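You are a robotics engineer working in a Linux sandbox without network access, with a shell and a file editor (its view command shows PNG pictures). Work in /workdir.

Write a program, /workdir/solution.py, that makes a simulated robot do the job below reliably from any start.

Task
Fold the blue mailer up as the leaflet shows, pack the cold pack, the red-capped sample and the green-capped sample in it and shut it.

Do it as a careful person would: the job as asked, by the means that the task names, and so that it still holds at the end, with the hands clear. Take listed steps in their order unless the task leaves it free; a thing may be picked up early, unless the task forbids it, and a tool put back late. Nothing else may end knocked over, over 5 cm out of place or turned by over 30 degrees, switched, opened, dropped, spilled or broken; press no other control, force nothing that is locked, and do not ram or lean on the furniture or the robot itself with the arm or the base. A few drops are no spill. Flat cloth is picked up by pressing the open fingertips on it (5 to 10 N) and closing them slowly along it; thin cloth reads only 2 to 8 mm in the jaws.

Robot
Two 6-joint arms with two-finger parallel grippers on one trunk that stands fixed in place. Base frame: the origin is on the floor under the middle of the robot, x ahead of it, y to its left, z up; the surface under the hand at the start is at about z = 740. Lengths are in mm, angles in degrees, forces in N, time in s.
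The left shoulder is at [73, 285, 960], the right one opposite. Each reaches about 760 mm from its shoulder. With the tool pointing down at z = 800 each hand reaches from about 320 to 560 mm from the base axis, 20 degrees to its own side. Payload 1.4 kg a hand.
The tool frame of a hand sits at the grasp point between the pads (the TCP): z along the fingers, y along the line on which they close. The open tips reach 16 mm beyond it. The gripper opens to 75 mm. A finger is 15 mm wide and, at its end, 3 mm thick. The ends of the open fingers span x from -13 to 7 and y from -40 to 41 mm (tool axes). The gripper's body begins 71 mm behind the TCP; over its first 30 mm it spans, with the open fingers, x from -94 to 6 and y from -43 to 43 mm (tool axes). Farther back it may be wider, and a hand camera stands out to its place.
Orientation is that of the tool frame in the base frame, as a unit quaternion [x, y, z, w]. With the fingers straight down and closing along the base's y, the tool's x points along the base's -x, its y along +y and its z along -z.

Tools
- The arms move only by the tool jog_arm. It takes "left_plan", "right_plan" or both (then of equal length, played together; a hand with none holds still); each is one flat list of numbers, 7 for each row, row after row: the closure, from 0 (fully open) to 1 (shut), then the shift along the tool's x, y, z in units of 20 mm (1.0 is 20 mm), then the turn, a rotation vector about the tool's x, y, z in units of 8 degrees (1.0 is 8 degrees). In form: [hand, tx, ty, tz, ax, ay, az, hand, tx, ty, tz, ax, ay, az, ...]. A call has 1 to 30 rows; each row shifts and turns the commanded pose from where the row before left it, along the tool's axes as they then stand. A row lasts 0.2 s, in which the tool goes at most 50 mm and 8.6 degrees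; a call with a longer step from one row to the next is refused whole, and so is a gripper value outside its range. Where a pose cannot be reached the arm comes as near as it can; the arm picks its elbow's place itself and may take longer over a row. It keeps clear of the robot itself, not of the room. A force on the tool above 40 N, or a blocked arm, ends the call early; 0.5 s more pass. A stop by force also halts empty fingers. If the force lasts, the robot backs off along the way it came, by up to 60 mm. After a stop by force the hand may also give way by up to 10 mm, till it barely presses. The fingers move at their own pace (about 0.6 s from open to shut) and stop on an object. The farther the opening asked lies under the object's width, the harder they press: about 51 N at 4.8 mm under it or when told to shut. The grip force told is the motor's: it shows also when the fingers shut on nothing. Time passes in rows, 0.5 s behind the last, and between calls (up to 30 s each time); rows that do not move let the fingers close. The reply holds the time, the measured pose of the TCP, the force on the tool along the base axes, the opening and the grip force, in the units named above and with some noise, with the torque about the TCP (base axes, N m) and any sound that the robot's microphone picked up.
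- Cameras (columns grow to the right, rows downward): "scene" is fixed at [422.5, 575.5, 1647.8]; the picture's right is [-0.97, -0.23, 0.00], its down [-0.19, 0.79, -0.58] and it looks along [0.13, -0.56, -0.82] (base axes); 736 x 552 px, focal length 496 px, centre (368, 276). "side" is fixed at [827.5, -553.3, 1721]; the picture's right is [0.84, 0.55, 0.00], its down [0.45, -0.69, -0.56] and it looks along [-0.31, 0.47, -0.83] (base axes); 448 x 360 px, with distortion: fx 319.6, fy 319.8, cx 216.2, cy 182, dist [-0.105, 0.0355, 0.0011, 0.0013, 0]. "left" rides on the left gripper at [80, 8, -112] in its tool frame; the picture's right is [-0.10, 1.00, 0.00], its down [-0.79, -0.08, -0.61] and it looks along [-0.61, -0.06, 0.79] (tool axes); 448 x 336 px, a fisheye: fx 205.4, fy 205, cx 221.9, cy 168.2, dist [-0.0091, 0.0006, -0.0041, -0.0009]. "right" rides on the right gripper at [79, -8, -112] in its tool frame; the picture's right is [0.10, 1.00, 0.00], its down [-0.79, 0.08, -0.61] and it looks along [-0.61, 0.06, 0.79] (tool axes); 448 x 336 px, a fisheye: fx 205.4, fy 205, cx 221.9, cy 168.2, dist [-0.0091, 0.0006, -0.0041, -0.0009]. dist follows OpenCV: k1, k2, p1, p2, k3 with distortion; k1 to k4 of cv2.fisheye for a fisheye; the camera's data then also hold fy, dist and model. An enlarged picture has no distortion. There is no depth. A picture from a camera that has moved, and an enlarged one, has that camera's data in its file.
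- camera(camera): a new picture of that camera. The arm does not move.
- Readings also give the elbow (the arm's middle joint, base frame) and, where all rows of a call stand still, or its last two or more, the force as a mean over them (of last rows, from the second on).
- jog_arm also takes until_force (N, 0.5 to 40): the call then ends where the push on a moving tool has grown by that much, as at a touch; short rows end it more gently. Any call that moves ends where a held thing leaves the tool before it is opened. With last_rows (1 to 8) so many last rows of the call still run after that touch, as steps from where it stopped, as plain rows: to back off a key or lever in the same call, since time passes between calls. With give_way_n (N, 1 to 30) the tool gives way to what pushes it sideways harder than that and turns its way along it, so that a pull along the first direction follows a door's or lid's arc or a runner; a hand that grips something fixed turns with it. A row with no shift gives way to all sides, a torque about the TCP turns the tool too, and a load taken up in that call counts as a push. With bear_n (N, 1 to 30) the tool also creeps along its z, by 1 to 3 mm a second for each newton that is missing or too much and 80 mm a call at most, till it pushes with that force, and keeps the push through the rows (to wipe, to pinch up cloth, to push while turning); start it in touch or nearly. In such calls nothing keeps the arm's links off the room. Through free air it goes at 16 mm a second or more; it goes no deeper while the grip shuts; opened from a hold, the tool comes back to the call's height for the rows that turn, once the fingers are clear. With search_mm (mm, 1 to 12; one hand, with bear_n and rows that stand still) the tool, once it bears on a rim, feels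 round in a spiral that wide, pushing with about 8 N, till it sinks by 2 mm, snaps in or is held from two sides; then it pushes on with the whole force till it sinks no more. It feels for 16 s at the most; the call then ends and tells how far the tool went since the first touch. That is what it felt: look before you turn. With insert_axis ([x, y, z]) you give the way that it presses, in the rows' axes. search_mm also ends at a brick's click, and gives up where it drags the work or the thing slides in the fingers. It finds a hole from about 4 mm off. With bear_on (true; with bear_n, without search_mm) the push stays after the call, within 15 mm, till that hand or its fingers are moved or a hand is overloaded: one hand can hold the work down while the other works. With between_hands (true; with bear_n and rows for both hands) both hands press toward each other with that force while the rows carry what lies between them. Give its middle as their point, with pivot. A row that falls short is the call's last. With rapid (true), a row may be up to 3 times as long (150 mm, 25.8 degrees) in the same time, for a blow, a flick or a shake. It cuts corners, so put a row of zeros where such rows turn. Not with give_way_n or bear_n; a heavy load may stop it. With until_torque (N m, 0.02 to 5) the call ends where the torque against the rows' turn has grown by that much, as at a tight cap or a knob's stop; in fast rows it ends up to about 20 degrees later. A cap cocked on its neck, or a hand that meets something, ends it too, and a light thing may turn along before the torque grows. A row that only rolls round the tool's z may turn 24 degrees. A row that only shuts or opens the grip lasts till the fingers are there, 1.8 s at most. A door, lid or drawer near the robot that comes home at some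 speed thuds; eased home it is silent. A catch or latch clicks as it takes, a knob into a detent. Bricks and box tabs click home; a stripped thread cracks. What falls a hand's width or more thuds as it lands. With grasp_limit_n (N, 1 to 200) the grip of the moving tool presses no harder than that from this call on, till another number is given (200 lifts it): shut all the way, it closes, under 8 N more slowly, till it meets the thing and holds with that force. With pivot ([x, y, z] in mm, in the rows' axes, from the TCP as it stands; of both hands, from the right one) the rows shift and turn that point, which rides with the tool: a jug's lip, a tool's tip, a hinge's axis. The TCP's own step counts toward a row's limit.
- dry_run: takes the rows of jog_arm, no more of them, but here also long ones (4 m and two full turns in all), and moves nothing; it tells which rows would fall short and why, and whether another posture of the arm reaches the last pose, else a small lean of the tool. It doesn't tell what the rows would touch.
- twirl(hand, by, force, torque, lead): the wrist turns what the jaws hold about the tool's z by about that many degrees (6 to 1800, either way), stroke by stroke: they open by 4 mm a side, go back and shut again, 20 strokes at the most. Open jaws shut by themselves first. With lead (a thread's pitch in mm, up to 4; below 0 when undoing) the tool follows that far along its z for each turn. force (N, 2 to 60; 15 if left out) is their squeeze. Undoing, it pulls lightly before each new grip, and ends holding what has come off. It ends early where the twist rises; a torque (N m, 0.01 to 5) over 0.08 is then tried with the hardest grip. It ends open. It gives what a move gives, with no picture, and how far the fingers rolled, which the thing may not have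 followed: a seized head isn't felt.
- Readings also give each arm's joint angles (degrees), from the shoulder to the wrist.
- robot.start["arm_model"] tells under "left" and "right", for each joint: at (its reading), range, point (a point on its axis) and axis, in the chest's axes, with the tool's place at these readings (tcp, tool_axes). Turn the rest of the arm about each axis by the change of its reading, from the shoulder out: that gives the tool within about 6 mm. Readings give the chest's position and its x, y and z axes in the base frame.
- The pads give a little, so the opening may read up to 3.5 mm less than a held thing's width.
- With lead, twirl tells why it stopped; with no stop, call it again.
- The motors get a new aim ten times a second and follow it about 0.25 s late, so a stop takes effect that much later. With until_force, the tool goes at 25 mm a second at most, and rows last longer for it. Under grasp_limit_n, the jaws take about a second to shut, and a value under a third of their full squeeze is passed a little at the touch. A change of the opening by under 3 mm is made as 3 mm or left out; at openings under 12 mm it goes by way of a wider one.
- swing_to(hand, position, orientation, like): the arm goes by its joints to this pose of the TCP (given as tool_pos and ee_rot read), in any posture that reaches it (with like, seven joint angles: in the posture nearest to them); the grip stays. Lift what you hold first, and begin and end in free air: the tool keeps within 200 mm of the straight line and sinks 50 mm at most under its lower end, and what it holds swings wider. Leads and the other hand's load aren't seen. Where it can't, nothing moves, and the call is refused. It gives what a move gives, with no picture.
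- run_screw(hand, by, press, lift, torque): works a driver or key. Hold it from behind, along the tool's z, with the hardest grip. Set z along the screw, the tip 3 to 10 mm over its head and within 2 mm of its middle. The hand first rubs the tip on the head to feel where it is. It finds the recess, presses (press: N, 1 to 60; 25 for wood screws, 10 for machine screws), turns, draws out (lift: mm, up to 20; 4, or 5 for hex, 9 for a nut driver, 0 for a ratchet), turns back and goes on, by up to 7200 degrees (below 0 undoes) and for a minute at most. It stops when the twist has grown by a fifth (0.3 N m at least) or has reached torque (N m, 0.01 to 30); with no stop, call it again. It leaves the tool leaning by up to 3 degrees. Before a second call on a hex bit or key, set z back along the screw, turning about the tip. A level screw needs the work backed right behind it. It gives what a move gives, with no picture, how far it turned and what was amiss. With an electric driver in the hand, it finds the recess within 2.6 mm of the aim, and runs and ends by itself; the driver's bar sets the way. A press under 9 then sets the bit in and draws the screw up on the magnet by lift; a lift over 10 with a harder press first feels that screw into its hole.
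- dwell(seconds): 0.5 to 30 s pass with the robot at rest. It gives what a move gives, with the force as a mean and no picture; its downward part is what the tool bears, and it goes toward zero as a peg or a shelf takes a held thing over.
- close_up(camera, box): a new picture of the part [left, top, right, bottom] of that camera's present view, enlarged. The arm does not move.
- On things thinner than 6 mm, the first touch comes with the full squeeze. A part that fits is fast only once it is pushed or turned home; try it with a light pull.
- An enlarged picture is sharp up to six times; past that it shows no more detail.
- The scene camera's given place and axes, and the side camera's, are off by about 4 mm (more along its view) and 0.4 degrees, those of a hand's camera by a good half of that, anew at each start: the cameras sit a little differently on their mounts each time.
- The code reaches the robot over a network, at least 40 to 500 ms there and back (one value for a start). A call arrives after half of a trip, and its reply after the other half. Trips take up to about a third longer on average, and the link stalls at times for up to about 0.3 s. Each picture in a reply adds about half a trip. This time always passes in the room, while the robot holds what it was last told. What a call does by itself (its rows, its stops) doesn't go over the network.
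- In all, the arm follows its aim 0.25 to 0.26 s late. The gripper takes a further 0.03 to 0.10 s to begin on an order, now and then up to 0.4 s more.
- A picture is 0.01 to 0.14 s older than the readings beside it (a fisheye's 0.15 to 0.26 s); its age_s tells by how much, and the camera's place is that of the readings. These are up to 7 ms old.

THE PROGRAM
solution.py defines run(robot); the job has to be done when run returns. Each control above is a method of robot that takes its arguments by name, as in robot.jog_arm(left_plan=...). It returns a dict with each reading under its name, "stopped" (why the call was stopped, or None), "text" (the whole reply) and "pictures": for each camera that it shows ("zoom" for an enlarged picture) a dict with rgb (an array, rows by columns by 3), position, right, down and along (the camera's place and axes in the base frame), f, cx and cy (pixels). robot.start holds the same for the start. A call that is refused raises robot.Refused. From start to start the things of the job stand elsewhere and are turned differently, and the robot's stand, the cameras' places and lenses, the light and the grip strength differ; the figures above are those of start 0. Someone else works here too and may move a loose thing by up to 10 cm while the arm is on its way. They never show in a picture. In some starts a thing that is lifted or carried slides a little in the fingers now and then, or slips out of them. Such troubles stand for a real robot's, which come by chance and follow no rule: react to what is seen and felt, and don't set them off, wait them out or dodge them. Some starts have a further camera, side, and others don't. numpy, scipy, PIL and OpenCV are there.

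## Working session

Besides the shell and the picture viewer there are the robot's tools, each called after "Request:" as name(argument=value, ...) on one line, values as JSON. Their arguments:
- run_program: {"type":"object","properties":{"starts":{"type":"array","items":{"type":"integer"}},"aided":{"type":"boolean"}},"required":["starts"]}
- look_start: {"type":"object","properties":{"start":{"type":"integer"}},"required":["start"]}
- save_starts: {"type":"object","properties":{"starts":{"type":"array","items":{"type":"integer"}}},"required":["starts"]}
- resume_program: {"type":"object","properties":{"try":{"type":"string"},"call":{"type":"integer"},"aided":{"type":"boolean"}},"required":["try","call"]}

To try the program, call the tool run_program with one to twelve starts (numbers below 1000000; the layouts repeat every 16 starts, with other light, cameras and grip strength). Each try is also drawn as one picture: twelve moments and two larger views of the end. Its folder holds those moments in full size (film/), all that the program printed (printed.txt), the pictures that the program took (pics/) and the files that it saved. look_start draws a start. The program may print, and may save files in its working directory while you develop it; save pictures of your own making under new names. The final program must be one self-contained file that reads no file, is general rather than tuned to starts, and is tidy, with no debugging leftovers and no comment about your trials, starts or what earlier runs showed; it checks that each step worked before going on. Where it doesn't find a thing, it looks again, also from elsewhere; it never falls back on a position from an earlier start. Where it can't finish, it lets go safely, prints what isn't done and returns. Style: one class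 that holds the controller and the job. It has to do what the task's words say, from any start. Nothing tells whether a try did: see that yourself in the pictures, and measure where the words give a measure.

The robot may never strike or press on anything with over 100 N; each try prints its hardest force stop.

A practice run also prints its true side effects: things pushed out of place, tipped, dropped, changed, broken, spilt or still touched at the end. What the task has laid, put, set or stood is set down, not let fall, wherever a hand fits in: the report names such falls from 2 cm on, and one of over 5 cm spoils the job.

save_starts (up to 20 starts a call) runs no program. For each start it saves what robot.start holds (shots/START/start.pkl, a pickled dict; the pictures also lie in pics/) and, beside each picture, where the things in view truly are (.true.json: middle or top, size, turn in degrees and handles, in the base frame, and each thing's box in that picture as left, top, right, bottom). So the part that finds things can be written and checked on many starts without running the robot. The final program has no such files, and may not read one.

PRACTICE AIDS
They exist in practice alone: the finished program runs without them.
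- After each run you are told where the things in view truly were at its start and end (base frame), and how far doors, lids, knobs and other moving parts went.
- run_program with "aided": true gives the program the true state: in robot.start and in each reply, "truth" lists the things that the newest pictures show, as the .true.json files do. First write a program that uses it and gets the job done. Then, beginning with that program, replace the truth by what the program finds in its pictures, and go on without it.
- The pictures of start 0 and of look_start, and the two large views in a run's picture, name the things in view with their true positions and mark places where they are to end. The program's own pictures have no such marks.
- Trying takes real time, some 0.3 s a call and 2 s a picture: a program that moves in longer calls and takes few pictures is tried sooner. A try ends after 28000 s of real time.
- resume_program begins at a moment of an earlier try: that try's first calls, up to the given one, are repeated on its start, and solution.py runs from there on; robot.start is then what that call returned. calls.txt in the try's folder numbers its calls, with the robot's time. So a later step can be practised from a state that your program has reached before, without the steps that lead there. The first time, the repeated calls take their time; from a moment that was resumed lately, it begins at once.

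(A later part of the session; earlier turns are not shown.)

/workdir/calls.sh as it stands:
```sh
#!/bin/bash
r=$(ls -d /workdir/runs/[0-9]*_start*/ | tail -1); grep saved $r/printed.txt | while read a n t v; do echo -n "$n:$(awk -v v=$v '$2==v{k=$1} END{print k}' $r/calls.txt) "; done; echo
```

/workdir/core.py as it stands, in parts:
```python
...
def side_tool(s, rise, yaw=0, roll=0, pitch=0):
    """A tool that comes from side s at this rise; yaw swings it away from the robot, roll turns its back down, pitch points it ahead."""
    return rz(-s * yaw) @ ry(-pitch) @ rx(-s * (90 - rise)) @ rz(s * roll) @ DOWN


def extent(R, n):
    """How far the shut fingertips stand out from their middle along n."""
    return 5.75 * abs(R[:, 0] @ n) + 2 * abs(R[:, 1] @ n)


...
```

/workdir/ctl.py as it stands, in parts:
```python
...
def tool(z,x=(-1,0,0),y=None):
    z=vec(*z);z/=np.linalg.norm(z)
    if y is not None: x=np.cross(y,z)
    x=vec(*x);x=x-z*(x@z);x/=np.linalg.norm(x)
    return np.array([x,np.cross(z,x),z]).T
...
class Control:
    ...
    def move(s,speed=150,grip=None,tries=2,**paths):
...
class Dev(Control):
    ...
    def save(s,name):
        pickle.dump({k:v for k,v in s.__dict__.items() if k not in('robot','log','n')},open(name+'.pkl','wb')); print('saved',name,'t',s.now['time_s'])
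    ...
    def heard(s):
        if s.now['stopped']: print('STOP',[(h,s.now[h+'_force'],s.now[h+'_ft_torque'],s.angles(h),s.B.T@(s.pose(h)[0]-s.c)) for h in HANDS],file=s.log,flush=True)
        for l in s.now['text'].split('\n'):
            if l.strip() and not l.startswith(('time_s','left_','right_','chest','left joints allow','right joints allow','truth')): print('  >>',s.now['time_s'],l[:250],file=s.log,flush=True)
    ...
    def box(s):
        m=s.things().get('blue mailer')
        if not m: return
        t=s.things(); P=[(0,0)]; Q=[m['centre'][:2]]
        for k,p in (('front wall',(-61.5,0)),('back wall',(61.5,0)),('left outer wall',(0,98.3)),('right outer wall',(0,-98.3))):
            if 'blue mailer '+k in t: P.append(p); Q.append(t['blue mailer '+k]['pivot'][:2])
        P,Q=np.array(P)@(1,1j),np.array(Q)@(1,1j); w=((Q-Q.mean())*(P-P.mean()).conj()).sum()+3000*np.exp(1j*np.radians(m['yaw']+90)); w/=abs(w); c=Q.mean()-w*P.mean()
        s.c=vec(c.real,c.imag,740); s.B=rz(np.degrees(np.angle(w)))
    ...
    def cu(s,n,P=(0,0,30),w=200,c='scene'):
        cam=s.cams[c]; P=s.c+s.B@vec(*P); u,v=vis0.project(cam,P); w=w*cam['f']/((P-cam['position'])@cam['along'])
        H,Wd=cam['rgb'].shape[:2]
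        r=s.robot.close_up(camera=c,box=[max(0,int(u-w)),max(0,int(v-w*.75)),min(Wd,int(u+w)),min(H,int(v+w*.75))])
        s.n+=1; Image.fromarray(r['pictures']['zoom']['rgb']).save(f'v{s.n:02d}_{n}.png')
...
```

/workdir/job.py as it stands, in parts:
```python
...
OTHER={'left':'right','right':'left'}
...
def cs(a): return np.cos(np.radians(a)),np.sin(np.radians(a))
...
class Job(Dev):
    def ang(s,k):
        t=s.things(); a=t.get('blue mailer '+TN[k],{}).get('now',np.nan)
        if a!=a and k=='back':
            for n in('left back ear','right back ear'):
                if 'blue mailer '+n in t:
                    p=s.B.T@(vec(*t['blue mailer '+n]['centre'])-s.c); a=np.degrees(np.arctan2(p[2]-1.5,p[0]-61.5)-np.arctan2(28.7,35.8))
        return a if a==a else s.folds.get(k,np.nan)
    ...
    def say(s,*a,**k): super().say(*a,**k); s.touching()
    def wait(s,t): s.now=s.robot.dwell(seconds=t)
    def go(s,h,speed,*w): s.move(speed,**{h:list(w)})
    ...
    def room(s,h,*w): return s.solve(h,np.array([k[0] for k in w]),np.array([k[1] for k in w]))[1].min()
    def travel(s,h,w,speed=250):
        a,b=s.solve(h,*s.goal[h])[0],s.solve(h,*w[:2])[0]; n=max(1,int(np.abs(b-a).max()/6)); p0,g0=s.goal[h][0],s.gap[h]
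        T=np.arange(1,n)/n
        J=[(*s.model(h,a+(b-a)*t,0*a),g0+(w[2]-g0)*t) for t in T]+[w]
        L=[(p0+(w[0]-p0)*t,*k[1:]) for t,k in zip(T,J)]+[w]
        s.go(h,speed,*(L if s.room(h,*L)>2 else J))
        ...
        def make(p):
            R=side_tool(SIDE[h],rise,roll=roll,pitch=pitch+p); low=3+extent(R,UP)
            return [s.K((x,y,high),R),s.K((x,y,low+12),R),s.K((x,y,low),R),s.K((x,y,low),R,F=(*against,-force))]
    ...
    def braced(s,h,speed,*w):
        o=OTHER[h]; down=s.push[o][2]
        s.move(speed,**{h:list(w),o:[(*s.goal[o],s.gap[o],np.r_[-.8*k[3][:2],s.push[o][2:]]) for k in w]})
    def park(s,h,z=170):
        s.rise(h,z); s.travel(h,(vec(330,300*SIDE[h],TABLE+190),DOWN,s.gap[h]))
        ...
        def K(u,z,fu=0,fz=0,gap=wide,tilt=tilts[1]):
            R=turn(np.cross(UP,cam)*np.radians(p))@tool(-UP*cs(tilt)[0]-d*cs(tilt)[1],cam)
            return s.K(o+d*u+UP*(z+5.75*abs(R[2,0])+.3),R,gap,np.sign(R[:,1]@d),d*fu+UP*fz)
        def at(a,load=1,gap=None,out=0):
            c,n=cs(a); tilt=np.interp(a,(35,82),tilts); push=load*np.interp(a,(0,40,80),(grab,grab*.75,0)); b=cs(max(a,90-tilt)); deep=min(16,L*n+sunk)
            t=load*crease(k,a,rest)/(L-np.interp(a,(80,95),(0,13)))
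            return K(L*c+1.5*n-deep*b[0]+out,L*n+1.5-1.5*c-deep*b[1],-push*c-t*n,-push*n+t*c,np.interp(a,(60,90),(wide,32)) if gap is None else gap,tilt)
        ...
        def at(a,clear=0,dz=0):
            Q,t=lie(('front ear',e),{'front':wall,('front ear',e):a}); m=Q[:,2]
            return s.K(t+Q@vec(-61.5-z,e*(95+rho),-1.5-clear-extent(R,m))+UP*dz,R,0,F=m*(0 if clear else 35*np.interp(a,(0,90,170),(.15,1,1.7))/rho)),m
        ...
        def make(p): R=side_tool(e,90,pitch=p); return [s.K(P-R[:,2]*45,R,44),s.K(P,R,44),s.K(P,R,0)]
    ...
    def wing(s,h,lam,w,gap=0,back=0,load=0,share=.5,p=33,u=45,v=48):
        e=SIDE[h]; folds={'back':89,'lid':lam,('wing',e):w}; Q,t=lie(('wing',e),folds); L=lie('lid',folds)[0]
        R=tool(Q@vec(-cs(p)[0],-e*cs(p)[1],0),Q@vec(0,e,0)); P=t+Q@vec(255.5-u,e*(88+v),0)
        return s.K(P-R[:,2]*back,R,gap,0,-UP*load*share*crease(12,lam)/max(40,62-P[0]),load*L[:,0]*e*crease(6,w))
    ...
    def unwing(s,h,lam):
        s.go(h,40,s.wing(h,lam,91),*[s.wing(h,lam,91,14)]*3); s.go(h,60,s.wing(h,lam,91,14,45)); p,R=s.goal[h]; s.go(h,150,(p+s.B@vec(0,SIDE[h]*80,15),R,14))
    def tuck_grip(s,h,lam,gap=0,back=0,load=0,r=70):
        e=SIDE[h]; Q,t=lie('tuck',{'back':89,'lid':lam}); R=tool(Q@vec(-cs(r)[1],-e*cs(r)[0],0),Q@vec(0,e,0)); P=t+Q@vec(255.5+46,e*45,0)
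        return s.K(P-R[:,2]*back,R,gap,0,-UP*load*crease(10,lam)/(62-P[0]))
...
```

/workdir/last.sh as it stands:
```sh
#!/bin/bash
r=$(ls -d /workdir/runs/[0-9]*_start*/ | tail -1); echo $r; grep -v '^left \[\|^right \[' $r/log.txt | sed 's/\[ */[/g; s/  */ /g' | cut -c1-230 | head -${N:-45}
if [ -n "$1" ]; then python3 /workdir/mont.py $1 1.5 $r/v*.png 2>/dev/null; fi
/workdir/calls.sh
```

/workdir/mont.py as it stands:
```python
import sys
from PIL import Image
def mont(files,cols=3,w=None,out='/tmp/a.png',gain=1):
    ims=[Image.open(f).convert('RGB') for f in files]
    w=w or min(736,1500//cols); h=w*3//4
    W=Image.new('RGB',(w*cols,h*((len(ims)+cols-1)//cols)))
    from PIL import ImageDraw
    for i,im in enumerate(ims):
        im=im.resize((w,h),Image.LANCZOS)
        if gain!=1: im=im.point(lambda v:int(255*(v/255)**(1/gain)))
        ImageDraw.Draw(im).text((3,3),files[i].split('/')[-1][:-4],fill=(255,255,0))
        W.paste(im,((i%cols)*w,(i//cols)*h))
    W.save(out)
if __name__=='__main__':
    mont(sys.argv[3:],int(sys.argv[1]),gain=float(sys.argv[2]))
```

```bash
cd /workdir && ./last.sh
```

```text
/workdir/runs/076_start6/
738 150 r[-104.1 43.2 87.6] e[-1.9 -1.8 -5.8] F[-0.5 -0.5 -2.4] ri=94 tuck=4 box[434 2 741] -1 t0
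739 250 r[-109.6 37.1 76.4] e[-7.3 -7.8 -15.7] F[-0.1 -0.5 -4.3] li=85 lid=88 box[434 2 741] -1 t0
740 320 r[-109.4 36.1 68.4] e[-6.3 -8.7 -13. ] F[0.7 0. -5.9] tuck=11 box[434 2 741] -1 t0
741 380 r[-107.8 35.9 61.7] e[-5.2 -9. -13. ] F[2.2 -0.1 -7.3] tuck=18 box[434 2 741] -1 t0
742 440 r[-104.7 35.7 54.7] e[-3.3 -9.2 -14.4] F[2.8 -0.5 -7.2] F=91 tuck=26 box[434 2 741] -1 t0
743 500 r[-102. 35.9 50.4] e[-3.1 -9.1 -12.5] F[4.7 -0.5 -8.2] tuck=31 box[434 2 741] -1 t0
744 560 r[-99.3 35.8 46.4] e[-2.3 -9.2 -12.9] F[6.1 -0.5 -8.4] tuck=38 box[434 2 741] -1 t0
744 620 r[-95.2 35.7 42.6] e[-0.5 -9.3 -13.7] F[7.6 -0.5 -7.9] tuck=46 box[434 2 741] -1 t0
n:339 
```

```bash
cd /workdir && cat >> job.py <<'E'
    def on_edge(s,h,lam,th,Mt=0,Ml=0,clear=0,at=16):
        Q,t=lie('tuck',{'back':91,'lid':lam,'tuck':th}); R=ry(-np.interp(th,(0,110),(8,36)))@DOWN; N=Mt/66; n=R@vec(-.738,0,.674)
        E=np.clip((N*(66+121*cs(th)[0])-Ml)/(121*cs(th)[1]+1),-N,3*N)
        return s.K(t+Q@vec(255.5+66,-SIDE[h]*45,-1.5)+R@vec(5.5+.674*at,0,.738*at)-n*clear,R,0,0,Q[:,2]*N-Q[:,0]*E)
    def edge(s,h,lam=42):
        s.travel(h,s.on_edge(h,lam,0,clear=25)); s.go(h,40,s.on_edge(h,lam,0,clear=2)); s.say('above',[h]); s.cu('in',(-40,0,150),120,c='side')
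        keys=np.array([(lam,0,0,0),(lam+3,3,130,300),(lam+6,15,230,400),(lam+7,30,300,350),(48,50,310,200),(48,80,320,100),(46,108,330,0)],float)
        for a,b in zip(keys,keys[1:]):
            s.braced(h,35,*[s.on_edge(h,*(a+(b-a)*t)) for t in np.linspace(0,1,6)[1:]]); s.say(f'{b}',[h])
            if b[1] in(30,108): s.cu('in',(-40,0,130),120,c='side')
        s.wait(3); s.braced(h,35,*[s.on_edge(h,46,th,330*max(0,th-70)/38,clear=(108-th)*.15) for th in np.linspace(108,50,8)]); s.say('off',[h])
E
cat > solution.py <<'E'
import sys; sys.path.insert(0,'/workdir')
from job import *
def run(robot):
    s=Job(robot,load='/workdir/runs/074_start6/l.pkl'); K=s.K
    try:
        s.edge('right'); s.save('m'); s.cu('box',(0,0,80),c='side')
    except Trouble as e: print(e)
E
python3 - <<'E'
from job import *
class R: start={'pictures':{}}
s=Job(R,load='/workdir/runs/074_start6/l.pkl')
print([int(s.room('right',s.on_edge('right',l,t,clear=c))) for l,t,c in((42,0,25),(42,0,0),(48,15,0),(48,50,0),(46,108,0))])
E
```

```text
[0, 0, 16, 34, 59]
```

```bash
cd /workdir && sed -i 's/R=ry(-np.interp(th,(0,110),(8,36)))@DOWN/R=ry(-np.interp(lam+th,(42,55,155),(16,12,36)))@DOWN/' job.py && python3 - <<'E'
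from job import *
class R: start={'pictures':{}}
s=Job(R,load='/workdir/runs/074_start6/l.pkl')
print([int(s.room('right',s.on_edge('right',l,t,clear=c))) for l,t,c in((42,0,25),(42,0,0),(45,3,0),(48,15,0),(48,50,0),(46,108,0))])
E
```

```text
[11, 12, 13, 19, 36, 59]
```

Request:
resume_program(try="074_start6", call=318, aided=true)

```text
start 6: the program ran to its end; ended at 733 s after 14 calls; force stops 0; side effects: lab box left dust is still touched; lab box left roll is still touched; picture: runs/077_start6/film.png
truly, at the start (base frame, mm): blue mailer middle [399.0, 61.0, 741.0], turned -90.0 degrees; cold pack middle [406.0, 515.0, 748.0], turned 102.0 degrees; blue mailer inside top [403.0, 61.0, 743.0], turned -90.0 degrees; red-capped sample middle [334.0, -288.0, 748.0], turned -31.0 degrees; green-capped sample middle [502.0, -273.0, 748.0], turned -165.0 degrees; blue mailer left front ear middle [302.0, 184.0, 741.0], turned to -0.0 degrees (shut 90.0, open 0.0); blue mailer right front ear middle [302.0, -62.0, 741.0], turned to -0.0 degrees (shut 90.0, open 0.0); blue mailer front wall middle [301.0, 61.0, 741.0], turned to 0.0 degrees (shut 90.0, open 0.0); blue mailer left outer wall middle [399.0, 196.0, 741.0], turned to 0.0 degrees (shut 90.0, open 0.0); blue mailer left wall top middle [399.0, 236.0, 741.0], turned to 0.0 degrees (shut 90.0, open 0.0); blue mailer right outer wall middle [399.0, -74.0, 741.0], turned to 0.0 degrees (shut 90.0, open 0.0); blue mailer right wall top middle [399.0, -114.0, 741.0], turned to 0.0 degrees (shut 90.0, open 0.0); blue mailer left inner wall middle [399.0, 275.0, 741.0], turned to 0.0 degrees (shut 90.0, open 0.0); blue mailer right inner wall middle [399.0, -153.0, 741.0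], turned to 0.0 degrees (shut 90.0, open 0.0); blue mailer left back ear middle [496.0, 184.0, 741.0], turned to 0.0 degrees (shut 90.0, open 0.0); blue mailer back wall middle [497.0, 61.0, 741.0], turned to -0.0 degrees (shut 90.0, open 0.0)
truly, at the end (base frame, mm): blue mailer middle [478.0, 13.0, 741.0], turned -72.0 degrees; cold pack middle [469.0, 61.0, 751.0], turned 17.0 degrees; red-capped sample middle [497.0, -37.0, 751.0], turned 18.0 degrees; green-capped sample middle [480.0, 9.0, 751.0], turned -162.0 degrees; blue mailer left wall top middle [448.0, 103.0, 814.0], turned to 92.1 degrees (shut 90.0, open 0.0); blue mailer left lid wing middle [447.0, 95.0, 807.0], turned to 88.9 degrees (shut 90.0, open 0.0); blue mailer left outer wall middle [447.0, 106.0, 778.0], turned to 89.6 degrees (shut 90.0, open 0.0); blue mailer left back ear middle [481.0, 114.0, 777.0], turned to 89.5 degrees (shut 90.0, open 0.0); blue mailer lid middle [483.0, 14.0, 833.0], turned to 72.5 degrees (shut 90.0, open 0.0); blue mailer tuck flap middle [399.0, -13.0, 862.0], turned to 1.5 degrees (shut 90.0, open 0.0); blue mailer back wall middle [536.0, 32.0, 778.0], turned to 89.2 degrees (shut 90.0, open 0.0); blue mailer front wall middle [419.0, -6.0, 778.0], turned to 89.6 degrees (shut 90.0, open 0.0); blue mailer right lid wing middle [502.0, -72.0, 807.0], turned to 88.9 degrees (shut 90.0, open 0.0); blue mailer right wall top middle [507.0, -78.0, 815.0], turned to 86.5 degrees (shut 90.0, open 0.0); blue mailer right inner wall middle [506.0, -74.0, 779.0], turned to 92.9 degrees (shut 90.0, open 0.0); blue mailer right outer wall middle [508.0, -81.0, 778.0], turned to 89.6 degrees (shut 90.0, open 0.0)
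truly, parts that move: blue mailer left front ear turns from 90 (shut) to 0 (open) degrees: -0 at the start, -0 to -0 on the way, -0 at the end; blue mailer right front ear turns from 90 (shut) to 0 (open) degrees: -0 at the start, -0 to -0 on the way, -0 at the end; blue mailer front wall turns from 90 (shut) to 0 (open) degrees: 0 at the start, 0 to 89.6 on the way, 89.6 at the end; blue mailer left outer wall turns from 90 (shut) to 0 (open) degrees: 0 at the start, 0 to 89.8 on the way, 89.6 at the end; blue mailer left wall top turns from 90 (shut) to 0 (open) degrees: 0 at the start, 0 to 92.1 on the way, 92.1 at the end; blue mailer right outer wall turns from 90 (shut) to 0 (open) degrees: 0 at the start, 0 to 89.6 on the way, 89.6 at the end; blue mailer right wall top turns from 90 (shut) to 0 (open) degrees: 0 at the start, 0 to 86.9 on the way, 86.5 at the end; blue mailer left inner wall turns from 90 (shut) to 0 (open) degrees: 0 at the start, 0 to 88.5 on the way, 87.3 at the end
saved m t 732.8
```

```bash
cd /workdir && ./last.sh 2
```

```text
/workdir/runs/077_start6/
712 above r[-80.5 43.2 196.7] e[-0.2 -1.8 -0.6] F[0.2 0.5 0.2] box[434 1 741] -1 t0
 near right {'tuck/fing': 5}
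714 [45. 3. 130. 300.] r[-84.9 43.1 180.1] e[3.6 -2. -7.4] F[3. 0.1 -6.3] B=88 lid=48 tuck=3 box[434 1 741] -1 t0
 near right {'tuck/fing': 2}
716 [48. 15. 230. 400.] r[-94.2 41.7 163.1] e[8.4 -3.5 -5.7] F[4.1 0.7 -5.9] B=86 lid=56 tuck=5 box[434 1 741] -1 t0
 near right {'tuck/fing': 3}
718 [49. 30. 300. 350.] r[-102.8 42.1 146.6] e[6.2 -3. -2.4] F[5.1 0.4 -4.5] lid=61 box[434 1 741] -1 t0
 near right {'tuck/fing': 3}
720 [48. 50. 310. 200.] r[-108.8 42.2 130.5] e[-1.8 -2.8 2.6] F[6.5 0.7 -5.1] lid=66 tuck=7 box[434 1 741] -1 t0
 near right {'tuck/fing': 2}
723 [48. 80. 320. 100.] r[-111. 32.2 90.2] e[-19.6 -12.5 -5. ] F[8.8 1.4 -6.2] B=85 lid=80 box[445 1 741] 4 t0
 near right {'tuck/fing': 2}
725 [46. 108. 330. 0.] r[-85.9 8.3 66.1] e[-22.7 -36.3 -12.7] F[9.6 3.6 -4.6] lid=87 tuck=10 box[480 12 741] 20 t0
733 off r[-113.4 45.5 137.7] e[-0.6 0.5 1.2] F[-0.3 -0.2 1.2] B=89 lid=73 tuck=2 box[478 13 741] 18 t0
m:331 
```

```bash
cd /workdir && python3 - <<'E'
s=open('job.py').read()
s=s[:s.index("    def tuck_grip(")]+'''    def tuck_grip(s,h,lam,th=0,gap=0,back=0,Ml=0,Mt=0,r=78):
        e=SIDE[h]; Q,t=lie('tuck',{'back':90,'lid':lam,'tuck':th}); R=tool(Q@vec(-cs(r)[1],-e*cs(r)[0],0),Q@vec(0,e,0)); P=t+Q@vec(255.5+46,e*48,0)
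        F=-UP*(Ml-Mt)/(121*cs(lam)[1]); return s.K(P-R[:,2]*back,R,gap,0,F,vec(0,-Mt,0)-np.cross(Q[:,0]*46,F))
    def anchor(s,h,force=20):
        e=SIDE[h]; R=side_tool(e,40,pitch=10); z=76+extent(R,UP); at=lambda y,dz,F=0:s.K((30,e*y,z+dz),R,F=(0,0,-F))
        s.travel(h,at(170,40)); s.go(h,100,at(96,12)); s.go(h,30,at(96,0),at(96,0,force))
    def along(s,h,make,keys,speed=35,go=None):
        keys=np.array(keys,float)
        for a,b in zip(keys,keys[1:]):
            (go or s.braced)(h,speed,*[make(*(a+(b-a)*t)) for t in np.linspace(0,1,6)[1:]]); s.say(f'{b}',[h])
    def set_lid(s,h,lam=42,top=70):
        o=OTHER[h]; e=SIDE[h]; s.go(o,40,s.wing(o,lam,96,load=1,share=1)); s.unwing(h,lam)
        w=s.tuck_grip(h,lam-1,0,40,50); s.travel(h,(w[0]+s.B@vec(0,e*90,0),*w[1:])); s.go(h,150,w); s.go(h,60,s.tuck_grip(h,lam-1,0,40)); s.move(40,30,**{h:[s.tuck_grip(h,lam-1)]}); s.wait(.5)
        grip=lambda l,t,Ml,Mt:s.tuck_grip(h,l,t,0,0,Ml,Mt)
        s.go(h,40,grip(lam,0,220,0)); s.unwing(o,lam); s.box()
        s.along(h,grip,[(lam,0,220,0),(top,0,380,0)],go=s.go); s.box(); s.anchor(o); s.say('anchored',[o])
        s.along(h,grip,[(top,0,380,0),(55,20,0,280),(34,47,-150,330)]); s.wait(5)
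        s.along(h,grip,[(34,47,-150,330),(46,24,100,0)]); s.go(h,40,*[s.tuck_grip(h,46,24,40)]*3); s.go(h,80,s.tuck_grip(h,46,24,40,40)); s.say('up',[h]); s.box()
    def on_edge(s,h,lam,th,Mt=0,Ml=0,clear=0,at=16):
        Q,t=lie('tuck',{'back':90,'lid':lam,'tuck':th}); R=ry(-np.interp(lam+th,(70,155),(12,36)))@DOWN; N=Mt/65; n=R@vec(-.738,0,.674)
        E=np.clip((N*(65+121*cs(th)[0])-Ml)/(121*cs(th)[1]+1),-N,3*N)
        return s.K(t+Q@vec(255.5+65,-SIDE[h]*64,-1.5)+R@vec(5.5+.674*at,0,.738*at)-n*clear,R,0,0,Q[:,2]*N-Q[:,0]*E)
    def edge(s,h):
        lam,th=s.ang('lid'),s.ang('tuck'); s.travel(h,s.on_edge(h,lam,th,clear=22)); s.go(h,40,s.on_edge(h,lam,th,clear=2))
        s.along(h,lambda *k:s.on_edge(h,*k),[(lam,th,0,0),(lam+1,th+3,180,200),(lam+2,th+18,320,200),(48,60,330,150),(48,85,330,100),(46,108,330,0)]); s.cu('in',(-40,0,130),120,c='side')
        s.wait(3); s.braced(h,35,*[s.on_edge(h,46,th,330*max(0,th-70)/38,clear=(108-th)*.15) for th in np.linspace(108,50,8)]); s.say('off',[h]); s.box()
    def on_tuck(s,h,lam,th,Mt=0,Ml=0,clear=0,rho=40):
        Q,t=lie('tuck',{'back':90,'lid':lam,'tuck':th}); R=ry(-np.interp(lam+th,(130,180),(30,48)))@DOWN; m=Q[:,2]; N=Mt/rho
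        T=np.clip((Ml-N*(rho+121*cs(th)[0]))/(121*cs(th)[1]+1),-.4*N,.5*N)
        return s.K(t+Q@vec(255.5+rho,-SIDE[h]*70,-1.5-clear-extent(R,m)),R,0,0,m*N+Q[:,0]*T)
    def tuck(s,h):
        lam,th=s.ang('lid'),s.ang('tuck'); w=s.on_tuck(h,lam,th,clear=14); p,R=s.goal[h]; s.go(h,80,(p+vec(-5,0,w[0][2]-p[2]),R,0),w,s.on_tuck(h,lam,th))
        s.along(h,lambda *k:s.on_tuck(h,*k),[(lam,th,0,0),(lam+1,th+3,160,200),(50,85,330,200),(50,113,380,0),(70,113,400,450)])
        s.cu('in',(0,0,80),c='side'); s.braced(h,35,s.on_tuck(h,70,106),s.on_tuck(h,66,100,clear=8)); s.say('off',[h])
    def press(s,h):
        R=ry(-25)@DOWN; at=lambda z,F=0:s.K((-42,0,z),R,F=(0,0,-F))
        p=s.goal[h][0]; s.go(h,80,(p+vec(-5,0,60),*s.goal[h][1:],0),at(135)); s.go(h,30,at(115,2),at(80,6),at(79,14)); s.wait(4); s.heard(); s.say('pressed',[h]); s.go(h,60,at(80),at(130)); s.say('off',[h])
'''
open('job.py','w').write(s)
E
cat > solution.py <<'E'
import sys; sys.path.insert(0,'/workdir')
from job import *
def run(robot):
    s=Job(robot,load='/workdir/runs/071_start6/k.pkl'); K=s.K
    try:
        s.set_lid('right'); s.save('l'); s.edge('right'); s.save('m'); s.tuck('right'); s.save('n'); s.press('right'); s.park('left'); s.park('right'); s.wait(5); s.say('end',[]); s.cu('box',(0,0,80),c='side')
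    except Trouble as e: print(e)
E
python3 - <<'E'
from job import *
class R: start={'pictures':{}}
s=Job(R,load='/workdir/runs/074_start6/l.pkl')
print([int(s.room('right',s.tuck_grip('right',*k))) for k in((41,0,40,50),(70,0),(55,20),(34,47),(46,24,40,40))])
print([int(s.room('right',s.on_edge('right',l,t,clear=c))) for l,t,c in((46,24,22),(48,50,0),(46,108,0))])
print([int(s.room('right',s.on_tuck('right',l,t,clear=c))) for l,t,c in((46,60,14),(50,113,0),(70,113,0))])
E
```

```text
[56, 25, 25, 22, 26]
[13, 30, 56]
[32, 56, 51]
```

Request:
resume_program(try="071_start6", call=297, aided=true)

```text
start 6: the program ran to its end; ended at 781 s after 50 calls; force stops 0; side effects: none; picture: runs/078_start6/film.png
truly, at the start (base frame, mm): blue mailer middle [399.0, 61.0, 741.0], turned -90.0 degrees; cold pack middle [406.0, 515.0, 748.0], turned 102.0 degrees; blue mailer inside top [403.0, 61.0, 743.0], turned -90.0 degrees; red-capped sample middle [334.0, -288.0, 748.0], turned -31.0 degrees; green-capped sample middle [502.0, -273.0, 748.0], turned -165.0 degrees; blue mailer left front ear middle [302.0, 184.0, 741.0], turned to -0.0 degrees (shut 90.0, open 0.0); blue mailer right front ear middle [302.0, -62.0, 741.0], turned to -0.0 degrees (shut 90.0, open 0.0); blue mailer front wall middle [301.0, 61.0, 741.0], turned to 0.0 degrees (shut 90.0, open 0.0); blue mailer left outer wall middle [399.0, 196.0, 741.0], turned to 0.0 degrees (shut 90.0, open 0.0); blue mailer left wall top middle [399.0, 236.0, 741.0], turned to 0.0 degrees (shut 90.0, open 0.0); blue mailer right outer wall middle [399.0, -74.0, 741.0], turned to 0.0 degrees (shut 90.0, open 0.0); blue mailer right wall top middle [399.0, -114.0, 741.0], turned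 to 0.0 degrees (shut 90.0, open 0.0); blue mailer left inner wall middle [399.0, 275.0, 741.0], turned to 0.0 degrees (shut 90.0, open 0.0); blue mailer right inner wall middle [399.0, -153.0, 741.0], turned to 0.0 degrees (shut 90.0, open 0.0); blue mailer left back ear middle [496.0, 184.0, 741.0], turned to 0.0 degrees (shut 90.0, open 0.0); blue mailer back wall middle [497.0, 61.0, 741.0], turned to -0.0 degrees (shut 90.0, open 0.0)
truly, at the end (base frame, mm): blue mailer middle [497.0, -10.0, 741.0], turned -112.0 degrees; cold pack middle [520.0, 32.0, 751.0], turned -23.0 degrees; blue mailer inside top [501.0, -12.0, 743.0], turned -112.0 degrees; red-capped sample middle [480.0, -63.0, 751.0], turned -21.0 degrees; green-capped sample middle [495.0, -15.0, 751.0], turned 159.0 degrees; blue mailer right lid wing middle [463.0, -91.0, 837.0], turned to 88.3 degrees (shut 90.0, open 0.0); blue mailer right wall top middle [461.0, -98.0, 815.0], turned to 86.8 degrees (shut 90.0, open 0.0); blue mailer right outer wall middle [460.0, -102.0, 778.0], turned to 89.6 degrees (shut 90.0, open 0.0); blue mailer right front ear middle [430.0, -86.0, 777.0], turned to 89.5 degrees (shut 90.0, open 0.0); blue mailer right inner wall middle [463.0, -95.0, 779.0], turned to 92.6 degrees (shut 90.0, open 0.0); blue mailer tuck flap middle [445.0, 11.0, 886.0], turned to 65.1 degrees (shut 90.0, open 0.0); blue mailer left front ear middle [501.0, 91.0, 777.0], turned to 89.5 degrees (shut 90.0, open 0.0); blue mailer left lid wing middle [528.0, 72.0, 837.0], turned to 88.3 degrees (shut 90.0, open 0.0); blue mailer left wall top middle [532.0, 78.0, 814.0], turned to 90.8 degrees (shut 90.0, open 0.0); blue mailer left outer wall middle [534.0, 81.0, 778.0], turned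 to 89.6 degrees (shut 90.0, open 0.0); blue mailer left inner wall middle [531.0, 75.0, 778.0], turned to 88.6 degrees (shut 90.0, open 0.0)
truly, parts that move: blue mailer left front ear turns from 90 (shut) to 0 (open) degrees: -0 at the start, -0 to 90 on the way, 89.5 at the end; blue mailer right front ear turns from 90 (shut) to 0 (open) degrees: -0 at the start, -0 to 89.6 on the way, 89.5 at the end; blue mailer front wall turns from 90 (shut) to 0 (open) degrees: 0 at the start, 0 to 89.7 on the way, 89.7 at the end; blue mailer left outer wall turns from 90 (shut) to 0 (open) degrees: 0 at the start, 0 to 90.3 on the way, 89.6 at the end; blue mailer left wall top turns from 90 (shut) to 0 (open) degrees: 0 at the start, 0 to 90.9 on the way, 90.8 at the end; blue mailer right outer wall turns from 90 (shut) to 0 (open) degrees: 0 at the start, 0 to 89.6 on the way, 89.6 at the end; blue mailer right wall top turns from 90 (shut) to 0 (open) degrees: 0 at the start, 0 to 87 on the way, 86.8 at the end; blue mailer left inner wall turns from 90 (shut) to 0 (open) degrees: 0 at the start, 0 to 88.6 on the way, 88.6 at the end
saved l t 710.5
saved m t 736.1
saved n t 749.4
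```

```bash
cd /workdir && ./last.sh 2
```

```text
/workdir/runs/078_start6/
 hands 43 body/fing cmd 31 body/fing
 hands 21 body/body cmd 27 body/fing
686 [70. 0. 380. 0.] r[-96.8 -51.2 125. ] e[-1.4 -3.1 -6.6] F[-2.7 0. 0.1] F=90 lid=70 tuck=-2 lw=89 rw=89 box[433 3 741] -2 t0
695 anchored l[28.4 97.7 71.8] e[-1.5 1.7 -6.7] F[-0.7 0.3 -19.4] B=91 box[432 3 741] -2 t0
697 [55. 20. 0. 280.] r[-80.2 -48.2 158.4] e[1.9 -0.2 2.6] F[-0.9 -0.3 6.1] lid=52 tuck=20 box[432 3 742] -2 t0
700 [34. 47. -150. 330.] r[-50.6 -47.6 184.9] e[1. 0.3 2.9] F[0.4 -0.2 8.5] lid=33 tuck=44 box[433 2 744] -1 t2
708 [46. 24. 100. 0.] r[-68.8 -51.3 171.8] e[-0.2 -3.3 -2.5] F[-3.4 -0. 0.1] lid=45 tuck=23 box[431 1 742] -2 t0
710 up r[-105.7 -57.1 189.3] e[-0.2 -0.8 1.7] F[-2.5 -0.7 0.9] box[431 1 741] -2 t0
721 [46. 26.1 180. 200. ] r[-95.1 62.7 155.3] e[5.1 -1.4 -9.6] F[3.8 -0.5 -2.9] B=89 tuck=39 box[431 1 741] -2 t0
723 [47. 41.1 320. 200. ] r[-89.2 61.3 139.2] e[14.7 -3.2 -5.4] F[4.4 -0. -1.6] tuck=54 box[431 1 741] -2 t0
724 [48. 60. 330. 150.] r[-83.5 61.5 119.5] e[17.6 -3. -0.2] F[3.1 0.4 -1.3] tuck=71 box[431 1 741] -2 t0
726 [48. 85. 330. 100.] r[-70.2 61.4 99.4] e[14.9 -3. 5.5] F[2.5 0.1 -0.6] tuck=90 box[431 1 741] -2 t0
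 near right {'tuck/fing': 2}
728 [46. 108. 330. 0.] r[-48.2 62.6 85.4] e[13.5 -1.8 3.7] F[3.8 0. -1.7] tuck=113 box[431 1 741] -2 t0
736 off r[-109.8 62.1 138.8] e[-0.1 -1.9 -1.3] F[-0.6 -0.4 2. ] tuck=65 box[431 1 741] -1 t0
740 [45.9 68.3 160. 200. ] r[-55.4 66.2 138.1] e[7.2 -4. -6.1] F[1.6 -0.3 -1.8] tuck=78 box[432 1 741] -2 t0
742 [50. 85. 330. 200.] r[-28.1 64.1 126.7] e[33.3 -6.7 0.7] F[-0.2 -0.3 2. ] lid=48 tuck=85 box[450 -5 741] -9 t0
744 [50. 113. 380. 0.] r[-11.3 63.9 127. ] e[35.7 -6.9 11.7] F[-0.3 -0.6 2. ] box[461 -7 741] -14 t0
 near right {'lid/fing': 1}
747 [70. 113. 400. 450.] r[-19.5 63.2 92.8] e[36. -7.7 17.1] F[0.1 -0.6 0.6] lid=62 tuck=89 box[461 -7 741] -14 t0
749 off r[-71.3 68.5 86.4] e[-0.3 -1.5 -1.5] F[-1.9 -0.3 3. ] lid=51 tuck=65 box[461 -7 741] -14 t0
760 pressed r[-72.7 -27.6 37. ] e[-31.4 -26.9 -42. ] F[-0.5 -0.5 -3.3] tuck=80 box[463 -9 741] -13 t0
 near right {'tuck/motor': -2}
764 off r[-42. -1.2 128.8] e[-0. -1.2 -1.2] F[-0.4 -0.7 3.6] lid=46 tuck=65 box[490 -4 741] -19 t0
 near right {'lid/fing': 5}
781 end box[497 -10 741] -22 t0
l:320 m:330 n:337 
```

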